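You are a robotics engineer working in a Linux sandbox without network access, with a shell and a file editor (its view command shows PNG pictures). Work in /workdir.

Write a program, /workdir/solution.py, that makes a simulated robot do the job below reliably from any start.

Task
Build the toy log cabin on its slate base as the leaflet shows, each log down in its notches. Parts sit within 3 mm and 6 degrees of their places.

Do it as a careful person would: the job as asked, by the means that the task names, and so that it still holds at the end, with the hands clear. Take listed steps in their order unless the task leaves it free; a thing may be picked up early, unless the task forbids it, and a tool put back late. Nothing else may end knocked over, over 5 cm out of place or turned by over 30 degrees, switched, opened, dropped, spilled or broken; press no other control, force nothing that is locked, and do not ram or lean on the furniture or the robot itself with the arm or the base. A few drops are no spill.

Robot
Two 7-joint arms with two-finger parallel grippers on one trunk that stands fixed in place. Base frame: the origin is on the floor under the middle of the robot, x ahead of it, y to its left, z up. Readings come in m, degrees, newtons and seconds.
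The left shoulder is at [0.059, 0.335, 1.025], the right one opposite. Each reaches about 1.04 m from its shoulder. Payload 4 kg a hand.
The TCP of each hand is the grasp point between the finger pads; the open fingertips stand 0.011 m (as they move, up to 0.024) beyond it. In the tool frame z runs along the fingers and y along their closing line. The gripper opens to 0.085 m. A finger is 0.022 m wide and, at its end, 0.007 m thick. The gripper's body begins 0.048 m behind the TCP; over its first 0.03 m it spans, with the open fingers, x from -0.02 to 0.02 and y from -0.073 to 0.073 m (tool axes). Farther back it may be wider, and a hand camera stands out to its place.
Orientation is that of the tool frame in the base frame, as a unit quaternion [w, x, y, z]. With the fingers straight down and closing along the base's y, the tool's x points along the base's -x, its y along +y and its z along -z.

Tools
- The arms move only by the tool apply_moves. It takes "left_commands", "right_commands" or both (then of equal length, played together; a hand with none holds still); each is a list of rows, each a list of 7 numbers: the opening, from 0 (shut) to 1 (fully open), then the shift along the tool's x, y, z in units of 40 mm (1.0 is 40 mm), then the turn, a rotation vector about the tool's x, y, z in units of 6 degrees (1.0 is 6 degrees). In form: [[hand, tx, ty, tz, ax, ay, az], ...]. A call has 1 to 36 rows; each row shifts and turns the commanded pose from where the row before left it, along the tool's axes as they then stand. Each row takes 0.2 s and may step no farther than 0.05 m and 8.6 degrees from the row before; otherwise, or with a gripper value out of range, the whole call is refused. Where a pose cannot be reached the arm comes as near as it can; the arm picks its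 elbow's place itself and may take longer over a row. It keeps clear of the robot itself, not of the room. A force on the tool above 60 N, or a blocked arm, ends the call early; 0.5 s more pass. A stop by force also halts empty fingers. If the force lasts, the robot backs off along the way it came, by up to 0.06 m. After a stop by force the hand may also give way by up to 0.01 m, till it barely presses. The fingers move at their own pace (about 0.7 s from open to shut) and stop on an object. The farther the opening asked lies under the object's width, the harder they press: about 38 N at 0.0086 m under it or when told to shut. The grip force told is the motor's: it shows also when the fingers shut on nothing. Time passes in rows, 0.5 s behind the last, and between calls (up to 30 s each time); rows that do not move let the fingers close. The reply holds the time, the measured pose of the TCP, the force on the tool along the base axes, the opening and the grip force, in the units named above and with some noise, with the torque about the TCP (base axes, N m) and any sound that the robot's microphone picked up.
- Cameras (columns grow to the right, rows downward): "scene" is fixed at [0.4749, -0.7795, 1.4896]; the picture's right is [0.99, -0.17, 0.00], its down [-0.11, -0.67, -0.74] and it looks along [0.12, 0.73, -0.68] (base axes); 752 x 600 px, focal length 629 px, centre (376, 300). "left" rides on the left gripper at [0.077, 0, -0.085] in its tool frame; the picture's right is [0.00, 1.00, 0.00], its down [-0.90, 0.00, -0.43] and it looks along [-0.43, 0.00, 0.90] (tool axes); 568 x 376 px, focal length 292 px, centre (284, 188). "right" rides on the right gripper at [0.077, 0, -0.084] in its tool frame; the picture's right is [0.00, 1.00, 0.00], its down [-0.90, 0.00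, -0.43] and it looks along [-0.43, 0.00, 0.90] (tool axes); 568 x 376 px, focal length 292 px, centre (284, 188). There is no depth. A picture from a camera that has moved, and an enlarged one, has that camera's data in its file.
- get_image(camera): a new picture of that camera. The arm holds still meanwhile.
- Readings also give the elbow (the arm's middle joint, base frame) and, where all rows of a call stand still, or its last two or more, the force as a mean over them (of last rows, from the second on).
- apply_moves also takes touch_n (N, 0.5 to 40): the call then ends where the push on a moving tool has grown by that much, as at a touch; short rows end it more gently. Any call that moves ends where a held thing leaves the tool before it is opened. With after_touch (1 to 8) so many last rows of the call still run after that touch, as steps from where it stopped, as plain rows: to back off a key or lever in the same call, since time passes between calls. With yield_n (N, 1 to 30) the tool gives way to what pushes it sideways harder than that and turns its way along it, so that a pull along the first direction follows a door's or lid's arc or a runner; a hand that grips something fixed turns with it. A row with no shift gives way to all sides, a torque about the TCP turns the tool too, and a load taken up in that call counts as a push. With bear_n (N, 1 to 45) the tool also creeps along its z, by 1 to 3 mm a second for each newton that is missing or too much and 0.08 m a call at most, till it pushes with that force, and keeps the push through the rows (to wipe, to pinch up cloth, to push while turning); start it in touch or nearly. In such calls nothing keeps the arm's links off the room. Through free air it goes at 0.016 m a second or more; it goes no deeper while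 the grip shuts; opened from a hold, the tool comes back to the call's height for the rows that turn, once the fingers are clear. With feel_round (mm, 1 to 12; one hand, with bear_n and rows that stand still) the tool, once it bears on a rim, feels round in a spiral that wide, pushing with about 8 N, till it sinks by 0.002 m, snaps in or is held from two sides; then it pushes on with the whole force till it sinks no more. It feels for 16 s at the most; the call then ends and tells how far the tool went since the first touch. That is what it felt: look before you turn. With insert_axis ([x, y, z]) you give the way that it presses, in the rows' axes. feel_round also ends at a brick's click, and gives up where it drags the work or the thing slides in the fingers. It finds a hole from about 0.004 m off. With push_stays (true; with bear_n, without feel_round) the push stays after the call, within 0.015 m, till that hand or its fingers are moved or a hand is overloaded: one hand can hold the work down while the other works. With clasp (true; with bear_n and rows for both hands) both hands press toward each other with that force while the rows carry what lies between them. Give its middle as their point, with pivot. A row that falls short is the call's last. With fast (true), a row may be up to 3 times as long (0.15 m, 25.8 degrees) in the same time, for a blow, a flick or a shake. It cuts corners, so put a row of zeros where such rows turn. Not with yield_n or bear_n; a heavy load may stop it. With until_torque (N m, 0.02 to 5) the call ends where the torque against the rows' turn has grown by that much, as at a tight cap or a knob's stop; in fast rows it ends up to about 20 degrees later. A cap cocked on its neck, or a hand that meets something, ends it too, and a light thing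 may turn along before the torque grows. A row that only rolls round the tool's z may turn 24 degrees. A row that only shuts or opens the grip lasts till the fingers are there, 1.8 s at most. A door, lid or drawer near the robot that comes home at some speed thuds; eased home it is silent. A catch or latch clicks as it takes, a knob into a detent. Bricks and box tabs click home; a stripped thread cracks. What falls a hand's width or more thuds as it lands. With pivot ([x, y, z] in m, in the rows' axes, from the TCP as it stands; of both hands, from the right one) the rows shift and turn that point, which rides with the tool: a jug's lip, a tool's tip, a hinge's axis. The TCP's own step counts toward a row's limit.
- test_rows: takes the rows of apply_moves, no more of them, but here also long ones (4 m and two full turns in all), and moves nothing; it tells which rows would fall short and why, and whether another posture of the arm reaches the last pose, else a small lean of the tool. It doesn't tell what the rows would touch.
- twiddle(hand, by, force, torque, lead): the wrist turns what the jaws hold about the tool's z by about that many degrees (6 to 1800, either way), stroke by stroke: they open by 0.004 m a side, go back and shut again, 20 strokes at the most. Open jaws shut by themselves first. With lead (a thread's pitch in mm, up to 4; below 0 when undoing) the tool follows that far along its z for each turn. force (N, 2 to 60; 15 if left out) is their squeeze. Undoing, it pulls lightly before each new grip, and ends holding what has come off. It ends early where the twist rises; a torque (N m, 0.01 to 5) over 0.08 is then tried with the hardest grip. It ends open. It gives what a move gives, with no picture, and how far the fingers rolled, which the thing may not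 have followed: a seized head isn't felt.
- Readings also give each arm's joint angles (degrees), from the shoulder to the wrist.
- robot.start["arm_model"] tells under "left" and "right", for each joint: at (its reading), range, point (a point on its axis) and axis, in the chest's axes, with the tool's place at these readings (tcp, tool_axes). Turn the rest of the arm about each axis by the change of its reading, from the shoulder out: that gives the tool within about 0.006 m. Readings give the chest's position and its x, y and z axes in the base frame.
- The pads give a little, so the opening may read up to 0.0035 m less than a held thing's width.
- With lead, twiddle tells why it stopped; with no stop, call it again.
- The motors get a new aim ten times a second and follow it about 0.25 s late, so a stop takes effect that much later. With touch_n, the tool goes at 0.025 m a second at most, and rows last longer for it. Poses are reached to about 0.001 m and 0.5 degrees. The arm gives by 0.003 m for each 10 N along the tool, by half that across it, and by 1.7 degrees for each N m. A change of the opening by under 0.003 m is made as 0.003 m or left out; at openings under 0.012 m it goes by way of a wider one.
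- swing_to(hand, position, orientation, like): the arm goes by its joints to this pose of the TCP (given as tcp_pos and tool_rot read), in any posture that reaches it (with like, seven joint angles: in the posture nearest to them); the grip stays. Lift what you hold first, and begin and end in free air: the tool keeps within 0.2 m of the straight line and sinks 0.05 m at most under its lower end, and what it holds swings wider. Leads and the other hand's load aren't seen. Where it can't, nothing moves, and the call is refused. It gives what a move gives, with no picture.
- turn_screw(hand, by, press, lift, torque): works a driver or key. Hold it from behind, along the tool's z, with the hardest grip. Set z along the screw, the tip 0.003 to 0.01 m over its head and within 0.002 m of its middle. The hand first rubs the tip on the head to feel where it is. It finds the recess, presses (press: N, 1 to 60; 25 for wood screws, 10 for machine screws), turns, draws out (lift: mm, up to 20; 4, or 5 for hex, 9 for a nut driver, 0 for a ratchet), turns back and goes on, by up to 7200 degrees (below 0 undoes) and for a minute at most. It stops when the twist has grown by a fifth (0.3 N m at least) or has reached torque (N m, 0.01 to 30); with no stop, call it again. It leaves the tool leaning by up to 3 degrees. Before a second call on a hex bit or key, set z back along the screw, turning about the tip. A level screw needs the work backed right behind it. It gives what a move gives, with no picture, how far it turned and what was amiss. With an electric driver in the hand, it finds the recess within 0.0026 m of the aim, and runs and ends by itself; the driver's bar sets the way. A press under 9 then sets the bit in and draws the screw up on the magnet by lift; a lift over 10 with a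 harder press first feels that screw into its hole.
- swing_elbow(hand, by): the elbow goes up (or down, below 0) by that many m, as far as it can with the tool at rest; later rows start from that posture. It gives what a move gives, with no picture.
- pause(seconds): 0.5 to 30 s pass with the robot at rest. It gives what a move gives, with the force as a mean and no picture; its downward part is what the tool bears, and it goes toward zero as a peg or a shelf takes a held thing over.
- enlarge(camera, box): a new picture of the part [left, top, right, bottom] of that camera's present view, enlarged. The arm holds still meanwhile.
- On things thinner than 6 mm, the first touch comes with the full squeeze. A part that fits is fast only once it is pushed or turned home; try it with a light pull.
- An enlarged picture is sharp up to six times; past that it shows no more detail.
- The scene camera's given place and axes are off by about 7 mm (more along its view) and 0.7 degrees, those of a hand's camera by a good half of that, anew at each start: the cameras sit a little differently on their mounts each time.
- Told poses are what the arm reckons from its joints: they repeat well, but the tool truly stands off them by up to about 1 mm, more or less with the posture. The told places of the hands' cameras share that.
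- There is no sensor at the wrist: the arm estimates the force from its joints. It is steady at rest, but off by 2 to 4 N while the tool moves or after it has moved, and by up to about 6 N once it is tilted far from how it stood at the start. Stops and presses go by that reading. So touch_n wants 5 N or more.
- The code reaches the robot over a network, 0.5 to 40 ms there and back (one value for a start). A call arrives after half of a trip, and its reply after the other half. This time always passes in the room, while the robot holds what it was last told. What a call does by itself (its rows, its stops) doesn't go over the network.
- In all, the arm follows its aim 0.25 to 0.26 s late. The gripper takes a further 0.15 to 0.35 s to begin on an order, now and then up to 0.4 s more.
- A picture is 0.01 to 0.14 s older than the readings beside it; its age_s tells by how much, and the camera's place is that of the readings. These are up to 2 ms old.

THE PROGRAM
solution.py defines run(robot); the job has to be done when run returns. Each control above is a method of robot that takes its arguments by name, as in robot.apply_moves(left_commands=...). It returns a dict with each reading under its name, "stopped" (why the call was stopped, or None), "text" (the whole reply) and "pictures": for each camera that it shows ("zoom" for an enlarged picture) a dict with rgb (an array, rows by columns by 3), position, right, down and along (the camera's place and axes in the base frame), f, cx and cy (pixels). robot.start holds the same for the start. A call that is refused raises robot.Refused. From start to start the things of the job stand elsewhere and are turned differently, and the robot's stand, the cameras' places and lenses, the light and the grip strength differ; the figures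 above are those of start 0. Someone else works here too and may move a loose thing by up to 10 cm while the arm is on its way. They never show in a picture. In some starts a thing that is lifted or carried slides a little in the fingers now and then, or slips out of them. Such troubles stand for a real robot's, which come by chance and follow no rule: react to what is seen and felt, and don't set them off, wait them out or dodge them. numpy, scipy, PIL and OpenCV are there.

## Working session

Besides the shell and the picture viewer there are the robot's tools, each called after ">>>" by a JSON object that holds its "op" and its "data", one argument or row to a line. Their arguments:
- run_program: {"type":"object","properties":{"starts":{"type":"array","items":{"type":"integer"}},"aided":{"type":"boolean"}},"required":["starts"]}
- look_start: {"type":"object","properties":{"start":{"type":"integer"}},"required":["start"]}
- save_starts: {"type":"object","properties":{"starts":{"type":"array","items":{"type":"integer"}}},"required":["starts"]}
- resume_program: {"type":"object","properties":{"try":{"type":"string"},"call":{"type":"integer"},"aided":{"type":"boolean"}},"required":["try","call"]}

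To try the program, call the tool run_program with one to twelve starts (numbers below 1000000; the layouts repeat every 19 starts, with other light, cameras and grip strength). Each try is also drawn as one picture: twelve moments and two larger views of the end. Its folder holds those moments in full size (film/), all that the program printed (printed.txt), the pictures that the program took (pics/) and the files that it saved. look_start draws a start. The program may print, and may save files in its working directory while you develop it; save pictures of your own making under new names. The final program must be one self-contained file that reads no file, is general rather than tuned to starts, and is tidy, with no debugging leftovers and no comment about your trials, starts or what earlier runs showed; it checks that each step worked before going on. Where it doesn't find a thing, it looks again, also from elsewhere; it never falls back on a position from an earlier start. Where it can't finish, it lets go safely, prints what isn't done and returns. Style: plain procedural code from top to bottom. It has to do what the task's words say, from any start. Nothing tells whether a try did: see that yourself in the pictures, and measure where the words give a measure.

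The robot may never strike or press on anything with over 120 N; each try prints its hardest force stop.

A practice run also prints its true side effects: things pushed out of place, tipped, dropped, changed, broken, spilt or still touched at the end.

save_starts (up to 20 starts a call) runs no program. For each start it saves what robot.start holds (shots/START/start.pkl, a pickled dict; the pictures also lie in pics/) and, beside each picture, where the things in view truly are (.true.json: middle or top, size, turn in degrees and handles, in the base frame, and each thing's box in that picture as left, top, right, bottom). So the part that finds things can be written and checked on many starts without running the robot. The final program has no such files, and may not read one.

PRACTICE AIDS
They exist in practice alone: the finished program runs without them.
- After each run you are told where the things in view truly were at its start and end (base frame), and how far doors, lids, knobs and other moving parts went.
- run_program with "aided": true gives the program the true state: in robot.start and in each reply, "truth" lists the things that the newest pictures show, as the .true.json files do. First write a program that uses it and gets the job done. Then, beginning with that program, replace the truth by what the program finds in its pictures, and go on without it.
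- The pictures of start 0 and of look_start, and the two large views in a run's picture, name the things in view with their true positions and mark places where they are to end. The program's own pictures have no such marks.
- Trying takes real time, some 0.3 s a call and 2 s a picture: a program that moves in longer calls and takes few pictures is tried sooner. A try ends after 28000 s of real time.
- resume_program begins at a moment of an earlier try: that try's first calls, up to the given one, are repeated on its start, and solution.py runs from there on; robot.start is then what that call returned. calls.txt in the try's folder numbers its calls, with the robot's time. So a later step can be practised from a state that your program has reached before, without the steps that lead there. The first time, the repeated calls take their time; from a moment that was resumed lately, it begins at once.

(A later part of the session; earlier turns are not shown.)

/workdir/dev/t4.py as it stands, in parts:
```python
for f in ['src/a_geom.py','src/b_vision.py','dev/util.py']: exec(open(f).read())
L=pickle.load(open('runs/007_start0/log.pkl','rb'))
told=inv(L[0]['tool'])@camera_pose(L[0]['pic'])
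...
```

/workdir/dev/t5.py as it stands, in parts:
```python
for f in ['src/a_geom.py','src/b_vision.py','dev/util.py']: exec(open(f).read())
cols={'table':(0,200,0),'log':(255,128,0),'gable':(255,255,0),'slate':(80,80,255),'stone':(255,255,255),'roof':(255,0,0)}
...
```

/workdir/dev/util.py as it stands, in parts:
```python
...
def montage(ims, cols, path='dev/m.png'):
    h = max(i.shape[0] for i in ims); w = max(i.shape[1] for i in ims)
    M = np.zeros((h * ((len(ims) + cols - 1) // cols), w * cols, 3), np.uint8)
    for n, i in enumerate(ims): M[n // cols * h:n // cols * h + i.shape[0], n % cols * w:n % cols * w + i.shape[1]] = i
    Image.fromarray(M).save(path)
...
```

View /workdir/dev/m.png

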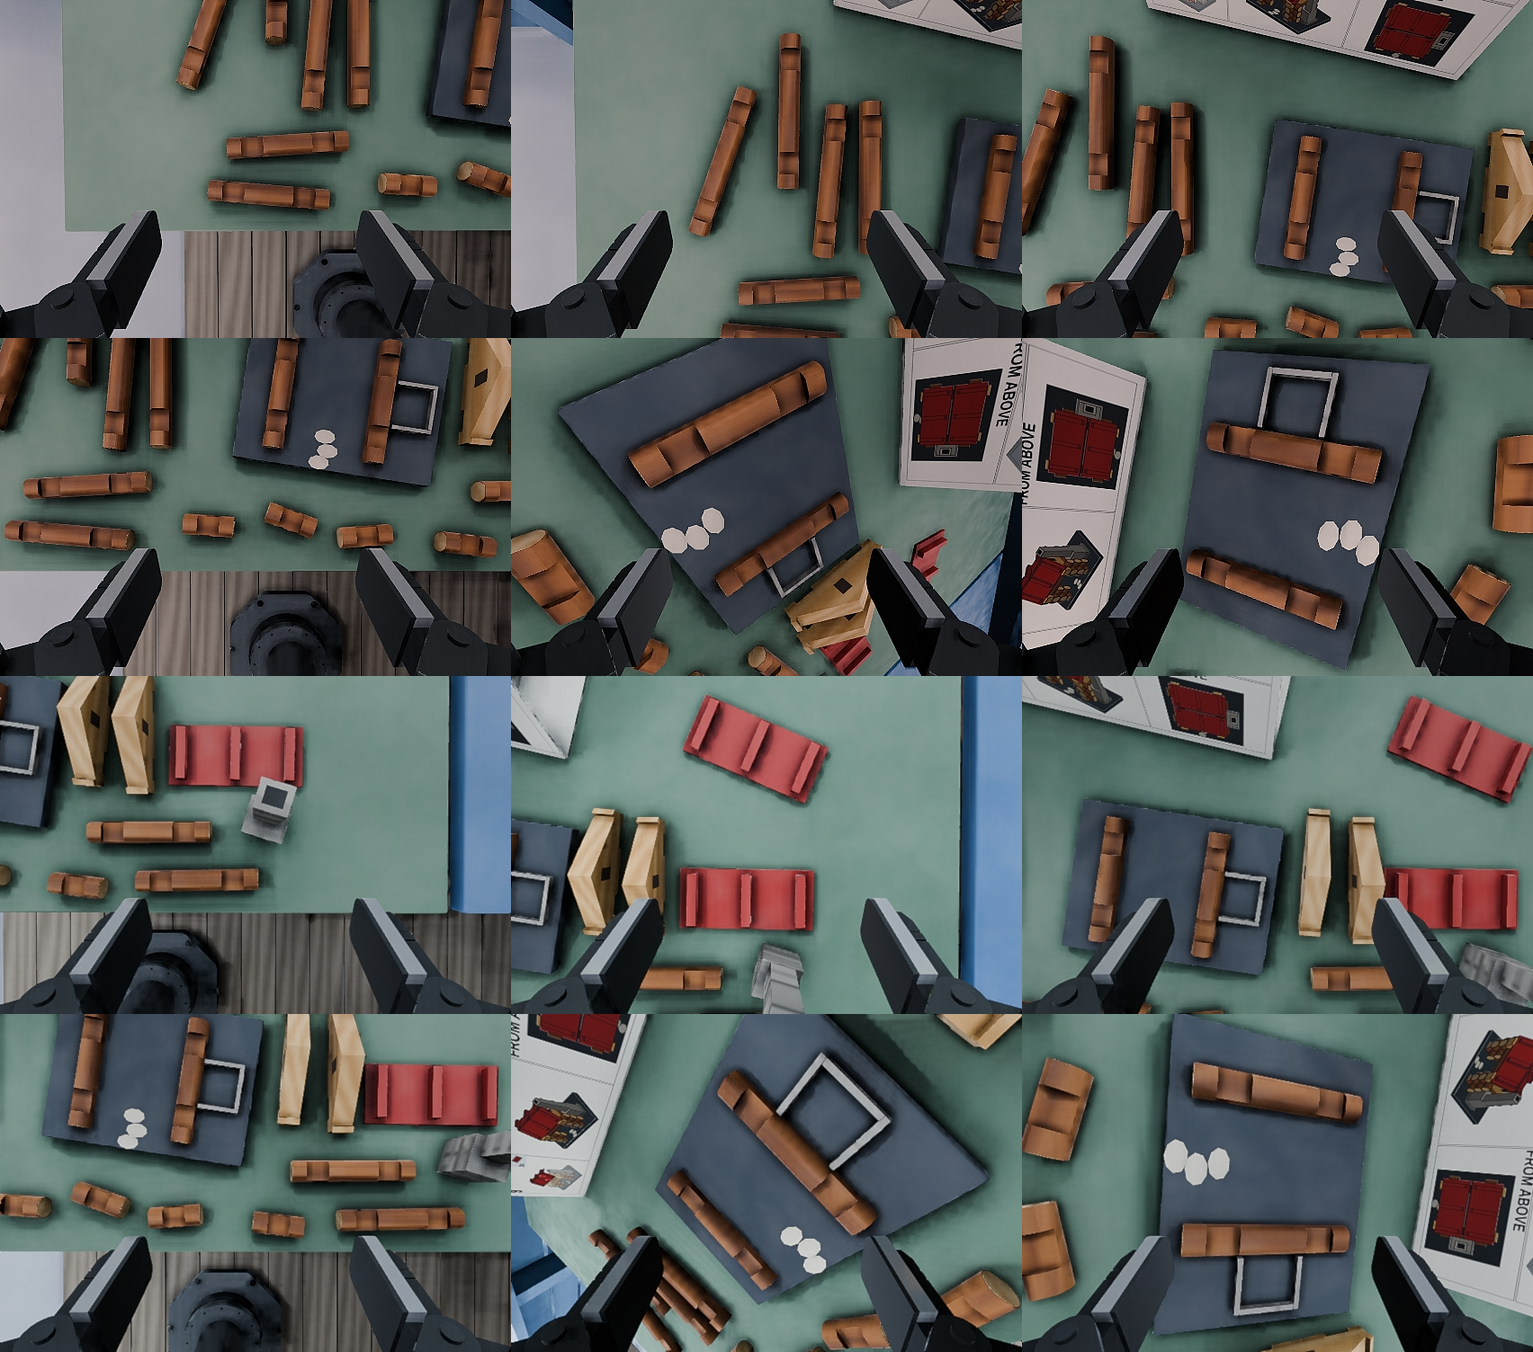

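>>> {"op": "run_program", "data": {
  "starts": [0,2,3,4,5,6,7,8],
  "aided": true
}}

```text
start 0: the program ran to its end; ended at 49 s after 28 calls; force stops 0; side effects: none; picture: runs/009_start0/film.png
truly, at the start (base frame, m): slate base middle [0.71, 0.047, 0.754], turned -100.0 degrees; long log middle [0.753, 0.459, 0.752], turned 21.0 degrees; stub log middle [0.558, 0.169, 0.752], turned -99.0 degrees; stub log middle [0.553, 0.07, 0.752], turned -111.0 degrees; short log middle [0.552, 0.309, 0.752], turned -94.0 degrees; short log middle [0.611, 0.337, 0.752], turned -85.0 degrees; long log middle [0.745, 0.377, 0.752], turned -1.0 degrees; stub log middle [0.56, -0.013, 0.752], turned -95.0 degrees; stub log middle [0.537, -0.129, 0.752], turned -80.0 degrees; short log middle [0.543, -0.257, 0.752], turned -100.0 degrees; short log middle [0.612, -0.251, 0.752], turned -91.0 degrees; long log middle [0.77, 0.277, 0.752], turned 4.0 degrees; long log middle [0.765, 0.224, 0.752], turned -1.0 degrees; gable middle [0.741, -0.161, 0.768], turned 5.0 degrees; gable middle [0.789, -0.211, 0.768], turned -1.0 degrees; chimney middle [0.601, -0.396, 0.811], turned -11.0 degrees
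truly, at the end (base frame, m): slate base middle [0.71, 0.047, 0.754], turned -100.0 degrees; long log middle [0.753, 0.459, 0.752], turned 21.0 degrees; stub log middle [0.558, 0.169, 0.752], turned -99.0 degrees; stub log middle [0.553, 0.07, 0.752], turned -111.0 degrees; short log middle [0.552, 0.309, 0.752], turned -94.0 degrees; short log middle [0.611, 0.337, 0.752], turned -85.0 degrees; long log middle [0.745, 0.377, 0.752], turned -1.0 degrees; stub log middle [0.56, -0.013, 0.752], turned -95.0 degrees; stub log middle [0.537, -0.129, 0.752], turned -80.0 degrees; short log middle [0.543, -0.257, 0.752], turned -100.0 degrees; short log middle [0.612, -0.251, 0.752], turned -91.0 degrees; long log middle [0.77, 0.277, 0.752], turned 4.0 degrees; long log middle [0.765, 0.224, 0.752], turned -1.0 degrees; gable middle [0.741, -0.161, 0.768], turned 5.0 degrees; gable middle [0.789, -0.211, 0.768], turned -1.0 degrees; chimney middle [0.601, -0.396, 0.811], turned -11.0 degrees

start 2: the program ran to its end; ended at 48 s after 28 calls; force stops 0; side effects: none; picture: runs/009_start2/film.png
truly, at the start (base frame, m): slate base middle [0.709, 0.046, 0.754], turned -96.0 degrees; long log middle [0.812, 0.434, 0.752], turned 0.0 degrees; stub log middle [0.539, 0.178, 0.752], turned -83.0 degrees; stub log middle [0.533, 0.081, 0.752], turned -94.0 degrees; short log middle [0.557, 0.318, 0.752], turned -88.0 degrees; short log middle [0.61, 0.308, 0.752], turned -93.0 degrees; long log middle [0.79, 0.353, 0.752], turned 12.0 degrees; stub log middle [0.552, -0.001, 0.752], turned -81.0 degrees; stub log middle [0.545, -0.093, 0.752], turned -82.0 degrees; short log middle [0.529, -0.254, 0.752], turned -86.0 degrees; short log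 middle [0.614, -0.253, 0.752], turned -96.0 degrees; long log middle [0.756, 0.276, 0.752], turned 4.0 degrees; long log middle [0.759, 0.22, 0.752], turned -1.0 degrees; gable middle [0.791, -0.13, 0.768], turned -6.0 degrees; gable middle [0.769, -0.227, 0.768], turned 3.0 degrees; chimney middle [0.564, -0.446, 0.811], turned 9.0 degrees
truly, at the end (base frame, m): slate base middle [0.709, 0.046, 0.754], turned -96.0 degrees; long log middle [0.812, 0.434, 0.752], turned 0.0 degrees; stub log middle [0.539, 0.178, 0.752], turned -83.0 degrees; stub log middle [0.533, 0.081, 0.752], turned -94.0 degrees; short log middle [0.557, 0.318, 0.752], turned -88.0 degrees; short log middle [0.61, 0.308, 0.752], turned -93.0 degrees; long log middle [0.79, 0.353, 0.752], turned 12.0 degrees; stub log middle [0.552, -0.001, 0.752], turned -81.0 degrees; stub log middle [0.545, -0.093, 0.752], turned -82.0 degrees; short log middle [0.529, -0.254, 0.752], turned -86.0 degrees; short log middle [0.614, -0.253, 0.752], turned -96.0 degrees; long log middle [0.756, 0.276, 0.752], turned 4.0 degrees; long log middle [0.759, 0.22, 0.752], turned -1.0 degrees; gable middle [0.791, -0.13, 0.768], turned -6.0 degrees; chimney middle [0.564, -0.446, 0.811], turned 9.0 degrees; roof panel middle [0.698, -0.389, 0.748], turned -86.0 degrees

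start 3: the program ran to its end; ended at 50 s after 28 calls; force stops 0; side effects: none; picture: runs/009_start3/film.png
truly, at the start (base frame, m): slate base middle [0.704, 0.043, 0.754], turned -84.0 degrees; long log middle [0.746, 0.441, 0.752], turned 11.0 degrees; stub log middle [0.592, 0.239, 0.752], turned -109.0 degrees; stub log middle [0.548, 0.066, 0.752], turned -84.0 degrees; short log middle [0.522, 0.322, 0.752], turned -92.0 degrees; short log middle [0.595, 0.375, 0.752], turned -89.0 degrees; long log middle [0.827, 0.351, 0.752], turned -4.0 degrees; stub log middle [0.534, -0.018, 0.752], turned -96.0 degrees; stub log middle [0.552, -0.104, 0.752], turned -86.0 degrees; short log middle [0.555, -0.308, 0.752], turned -79.0 degrees; short log middle [0.626, -0.259, 0.752], turned -86.0 degrees; long log middle [0.783, 0.282, 0.752], turned -3.0 degrees; long log middle [0.743, 0.217, 0.752], turned 0.0 degrees; gable middle [0.8, -0.145, 0.768], turned -2.0 degrees; gable middle [0.814, -0.212, 0.768], turned -13.0 degrees; chimney middle [0.606, -0.454, 0.811], turned 31.0 degrees
truly, at the end (base frame, m): slate base middle [0.704, 0.043, 0.754], turned -84.0 degrees; long log middle [0.746, 0.441, 0.752], turned 11.0 degrees; stub log middle [0.592, 0.239, 0.752], turned -109.0 degrees; stub log middle [0.548, 0.066, 0.752], turned -84.0 degrees; short log middle [0.522, 0.322, 0.752], turned -92.0 degrees; short log middle [0.595, 0.375, 0.752], turned -89.0 degrees; long log middle [0.827, 0.351, 0.752], turned -4.0 degrees; stub log middle [0.534, -0.018, 0.752], turned -96.0 degrees; stub log middle [0.552, -0.104, 0.752], turned -86.0 degrees; short log middle [0.555, -0.308, 0.752], turned -79.0 degrees; short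 log middle [0.626, -0.259, 0.752], turned -86.0 degrees; long log middle [0.783, 0.282, 0.752], turned -3.0 degrees; long log middle [0.743, 0.217, 0.752], turned 0.0 degrees; gable middle [0.8, -0.145, 0.768], turned -2.0 degrees; gable middle [0.814, -0.212, 0.768], turned -13.0 degrees; chimney middle [0.606, -0.454, 0.811], turned 31.0 degrees

start 4: the program ran to its end; ended at 50 s after 28 calls; force stops 0; side effects: none; picture: runs/009_start4/film.png
truly, at the start (base frame, m): slate base middle [0.703, 0.054, 0.754], turned -95.0 degrees; long log middle [0.849, 0.444, 0.752], turned 12.0 degrees; stub log middle [0.543, 0.164, 0.752], turned -79.0 degrees; stub log middle [0.537, 0.075, 0.752], turned -66.0 degrees; short log middle [0.528, 0.342, 0.752], turned -91.0 degrees; short log middle [0.589, 0.316, 0.752], turned -97.0 degrees; long log middle [0.743, 0.339, 0.752], turned 1.0 degrees; stub log middle [0.528, -0.038, 0.752], turned -81.0 degrees; stub log middle [0.557, -0.123, 0.752], turned -106.0 degrees; short log middle [0.564, -0.288, 0.752], turned -92.0 degrees; short log middle [0.615, -0.265, 0.752], turned -91.0 degrees; long log middle [0.774, 0.281, 0.752], turned 1.0 degrees; long log middle [0.769, 0.228, 0.752], turned 2.0 degrees; gable middle [0.728, -0.155, 0.768], turned 1.0 degrees; gable middle [0.753, -0.226, 0.768], turned -2.0 degrees; chimney middle [0.595, -0.423, 0.811], turned -3.0 degrees
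truly, at the end (base frame, m): slate base middle [0.703, 0.054, 0.754], turned -95.0 degrees; long log middle [0.849, 0.444, 0.752], turned 12.0 degrees; stub log middle [0.543, 0.164, 0.752], turned -79.0 degrees; stub log middle [0.537, 0.075, 0.752], turned -66.0 degrees; long log middle [0.743, 0.339, 0.752], turned 1.0 degrees; stub log middle [0.528, -0.038, 0.752], turned -81.0 degrees; stub log middle [0.557, -0.123, 0.752], turned -106.0 degrees; short log middle [0.564, -0.288, 0.752], turned -92.0 degrees; short log middle [0.615, -0.265, 0.752], turned -91.0 degrees; long log middle [0.774, 0.281, 0.752], turned 1.0 degrees; long log middle [0.769, 0.228, 0.752], turned 2.0 degrees; gable middle [0.728, -0.155, 0.768], turned 1.0 degrees; gable middle [0.753, -0.226, 0.768], turned -2.0 degrees; chimney middle [0.595, -0.423, 0.811], turned -3.0 degrees; roof panel middle [0.7, -0.359, 0.748], turned -98.0 degrees; roof panel middle [0.817, -0.392, 0.748], turned -84.0 degrees

start 5: the program ran to its end; ended at 49 s after 28 calls; force stops 0; side effects: none; picture: runs/009_start5/film.png
truly, at the start (base frame, m): slate base middle [0.71, 0.056, 0.754], turned -93.0 degrees; long log middle [0.861, 0.434, 0.752], turned 18.0 degrees; stub log middle [0.542, 0.169, 0.752], turned -100.0 degrees; stub log middle [0.57, 0.084, 0.752], turned -84.0 degrees; short log middle [0.559, 0.343, 0.752], turned -97.0 degrees; short log middle [0.618, 0.296, 0.752], turned -89.0 degrees; long log middle [0.77, 0.337, 0.752], turned 3.0 degrees; stub log middle [0.555, -0.019, 0.752], turned -98.0 degrees; stub log middle [0.557, -0.118, 0.752], turned -92.0 degrees; short log middle [0.537, -0.245, 0.752], turned -97.0 degrees; short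 log middle [0.603, -0.256, 0.752], turned -98.0 degrees; long log middle [0.768, 0.275, 0.752], turned -4.0 degrees; long log middle [0.765, 0.224, 0.752], turned -1.0 degrees; gable middle [0.835, -0.138, 0.768], turned 5.0 degrees; gable middle [0.731, -0.204, 0.768], turned 0.0 degrees; chimney middle [0.547, -0.406, 0.811], turned -8.0 degrees
truly, at the end (base frame, m): slate base middle [0.71, 0.056, 0.754], turned -93.0 degrees; long log middle [0.861, 0.434, 0.752], turned 18.0 degrees; stub log middle [0.542, 0.169, 0.752], turned -100.0 degrees; stub log middle [0.57, 0.084, 0.752], turned -84.0 degrees; short log middle [0.559, 0.343, 0.752], turned -97.0 degrees; long log middle [0.77, 0.337, 0.752], turned 3.0 degrees; stub log middle [0.555, -0.019, 0.752], turned -98.0 degrees; stub log middle [0.557, -0.118, 0.752], turned -92.0 degrees; short log middle [0.537, -0.245, 0.752], turned -97.0 degrees; short log middle [0.603, -0.256, 0.752], turned -98.0 degrees; long log middle [0.768, 0.275, 0.752], turned -4.0 degrees; long log middle [0.765, 0.224, 0.752], turned -1.0 degrees; gable middle [0.835, -0.138, 0.768], turned 5.0 degrees; gable middle [0.731, -0.204, 0.768], turned 0.0 degrees; chimney middle [0.547, -0.406, 0.811], turned -8.0 degrees; roof panel middle [0.706, -0.34, 0.748], turned -99.0 degrees

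start 6: the program ran to its end; ended at 48 s after 28 calls; force stops 0; side effects: none; picture: runs/009_start6/film.png
truly, at the start (base frame, m): slate base middle [0.717, 0.035, 0.754], turned -101.0 degrees; long log middle [0.734, 0.455, 0.752], turned -4.0 degrees; stub log middle [0.559, 0.196, 0.752], turned -76.0 degrees; stub log middle [0.539, 0.069, 0.752], turned -86.0 degrees; short log middle [0.557, 0.338, 0.752], turned -87.0 degrees; short log middle [0.629, 0.311, 0.752], turned -84.0 degrees; long log middle [0.807, 0.339, 0.752], turned -2.0 degrees; stub log middle [0.551, -0.018, 0.752], turned -66.0 degrees; stub log middle [0.551, -0.118, 0.752], turned -82.0 degrees; short log middle [0.55, -0.258, 0.752], turned -79.0 degrees; short log middle [0.615, -0.265, 0.752], turned -91.0 degrees; long log middle [0.785, 0.281, 0.752], turned -2.0 degrees; long log middle [0.78, 0.227, 0.752], turned -3.0 degrees; gable middle [0.717, -0.154, 0.768], turned 3.0 degrees; gable middle [0.754, -0.202, 0.768], turned 1.0 degrees; chimney middle [0.576, -0.39, 0.811], turned 4.0 degrees
truly, at the end (base frame, m): slate base middle [0.717, 0.035, 0.754], turned -101.0 degrees; long log middle [0.734, 0.455, 0.752], turned -4.0 degrees; stub log middle [0.559, 0.196, 0.752], turned -76.0 degrees; stub log middle [0.539, 0.069, 0.752], turned -86.0 degrees; short log middle [0.557, 0.338, 0.752], turned -87.0 degrees; short log middle [0.629, 0.311, 0.752], turned -84.0 degrees; long log middle [0.807, 0.339, 0.752], turned -2.0 degrees; stub log middle [0.551, -0.018, 0.752], turned -66.0 degrees; stub log middle [0.551, -0.118, 0.752], turned -82.0 degrees; short log middle [0.55, -0.258, 0.752], turned -79.0 degrees; short log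 middle [0.615, -0.265, 0.752], turned -91.0 degrees; long log middle [0.785, 0.281, 0.752], turned -2.0 degrees; long log middle [0.78, 0.227, 0.752], turned -3.0 degrees; gable middle [0.717, -0.154, 0.768], turned 3.0 degrees; gable middle [0.754, -0.202, 0.768], turned 1.0 degrees; chimney middle [0.576, -0.39, 0.811], turned 4.0 degrees

start 7: the program ran to its end; ended at 46 s after 28 calls; force stops 0; side effects: none; picture: runs/009_start7/film.png
truly, at the start (base frame, m): slate base middle [0.763, 0.029, 0.754], turned -71.0 degrees; long log middle [0.773, 0.439, 0.752], turned -8.0 degrees; stub log middle [0.553, 0.173, 0.752], turned -88.0 degrees; stub log middle [0.587, 0.073, 0.752], turned -104.0 degrees; short log middle [0.547, 0.377, 0.752], turned -83.0 degrees; short log middle [0.621, 0.375, 0.752], turned -90.0 degrees; long log middle [0.782, 0.37, 0.752], turned 7.0 degrees; stub log middle [0.551, -0.03, 0.752], turned -107.0 degrees; stub log middle [0.585, -0.13, 0.752], turned -61.0 degrees; short log middle [0.561, -0.267, 0.752], turned -86.0 degrees; short log middle [0.615, -0.275, 0.752], turned -89.0 degrees; long log middle [0.771, 0.29, 0.752], turned -6.0 degrees; long log middle [0.771, 0.223, 0.752], turned -3.0 degrees; gable middle [0.755, -0.164, 0.768], turned -8.0 degrees; gable middle [0.731, -0.228, 0.768], turned -4.0 degrees; chimney middle [0.572, -0.411, 0.811], turned 16.0 degrees
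truly, at the end (base frame, m): slate base middle [0.763, 0.029, 0.754], turned -71.0 degrees; long log middle [0.773, 0.439, 0.752], turned -8.0 degrees; stub log middle [0.553, 0.173, 0.752], turned -88.0 degrees; stub log middle [0.587, 0.073, 0.752], turned -104.0 degrees; short log middle [0.547, 0.377, 0.752], turned -83.0 degrees; short log middle [0.621, 0.375, 0.752], turned -90.0 degrees; long log middle [0.782, 0.37, 0.752], turned 7.0 degrees; stub log middle [0.551, -0.03, 0.752], turned -107.0 degrees; stub log middle [0.585, -0.13, 0.752], turned -61.0 degrees; short log middle [0.561, -0.267, 0.752], turned -86.0 degrees; short log middle [0.615, -0.275, 0.752], turned -89.0 degrees; long log middle [0.771, 0.29, 0.752], turned -6.0 degrees; long log middle [0.771, 0.223, 0.752], turned -3.0 degrees; gable middle [0.755, -0.164, 0.768], turned -8.0 degrees; gable middle [0.731, -0.228, 0.768], turned -4.0 degrees; chimney middle [0.572, -0.411, 0.811], turned 16.0 degrees

start 8: the program ran to its end; ended at 47 s after 28 calls; force stops 0; side effects: none; picture: runs/009_start8/film.png
truly, at the start (base frame, m): slate base middle [0.721, 0.052, 0.754], turned -96.0 degrees; long log middle [0.75, 0.452, 0.752], turned -16.0 degrees; stub log middle [0.552, 0.182, 0.752], turned -100.0 degrees; stub log middle [0.563, 0.062, 0.752], turned -74.0 degrees; short log middle [0.548, 0.316, 0.752], turned -92.0 degrees; short log middle [0.609, 0.308, 0.752], turned -91.0 degrees; long log middle [0.844, 0.355, 0.752], turned -8.0 degrees; stub log middle [0.572, -0.032, 0.752], turned -97.0 degrees; stub log middle [0.542, -0.114, 0.752], turned -96.0 degrees; short log middle [0.564, -0.261, 0.752], turned -87.0 degrees; short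 log middle [0.615, -0.265, 0.752], turned -91.0 degrees; long log middle [0.78, 0.294, 0.752], turned -1.0 degrees; long log middle [0.743, 0.223, 0.752], turned 0.0 degrees; gable middle [0.763, -0.147, 0.768], turned 11.0 degrees; gable middle [0.728, -0.218, 0.768], turned 7.0 degrees; chimney middle [0.57, -0.424, 0.811], turned 18.0 degrees
truly, at the end (base frame, m): slate base middle [0.721, 0.052, 0.754], turned -96.0 degrees; long log middle [0.75, 0.452, 0.752], turned -16.0 degrees; stub log middle [0.552, 0.182, 0.752], turned -100.0 degrees; stub log middle [0.563, 0.062, 0.752], turned -74.0 degrees; short log middle [0.548, 0.316, 0.752], turned -92.0 degrees; short log middle [0.609, 0.308, 0.752], turned -91.0 degrees; long log middle [0.844, 0.355, 0.752], turned -8.0 degrees; stub log middle [0.572, -0.032, 0.752], turned -97.0 degrees; stub log middle [0.542, -0.114, 0.752], turned -96.0 degrees; short log middle [0.564, -0.261, 0.752], turned -87.0 degrees; short log middle [0.615, -0.265, 0.752], turned -91.0 degrees; long log middle [0.78, 0.294, 0.752], turned -1.0 degrees; long log middle [0.743, 0.223, 0.752], turned 0.0 degrees; gable middle [0.763, -0.147, 0.768], turned 11.0 degrees; gable middle [0.728, -0.218, 0.768], turned 7.0 degrees; chimney middle [0.57, -0.424, 0.811], turned 18.0 degrees
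```

```bash
cd /workdir && cat > dev/t6.py <<'EOF'
for f in ['src/a_geom.py','src/b_vision.py','src/c_motion.py','dev/util.py']: exec(open(f).read())
ims=[]
for run in sorted(glob.glob('runs/00[89]_*')):
    L=pickle.load(open(run+'/log.pkl','rb'))['L']
    l=L[9]
    rgb=cv2.GaussianBlur(l['pic']['rgb'].astype(np.float32),(0,0),1.2);lg=np.log(rgb+8)
    ref=np.median(lg[:230].reshape(-1,3),0);lg-=ref
    a=lg[...,0]-lg[...,1];b=lg[...,1]-lg[...,2]
    g=lambda x,s:np.clip(128+x*s,0,255).astype(np.uint8)[...,None].repeat(3,2)[:280]
    ims+=[l['pic']['rgb'][:280],g(a,300),g(b,600),g(a-b,300)]
montage([cv2.resize(i,None,fx=.7,fy=.7,interpolation=cv2.INTER_AREA) for i in ims],4)
EOF
python3 dev/t6.py
```

```text
(no output)
```

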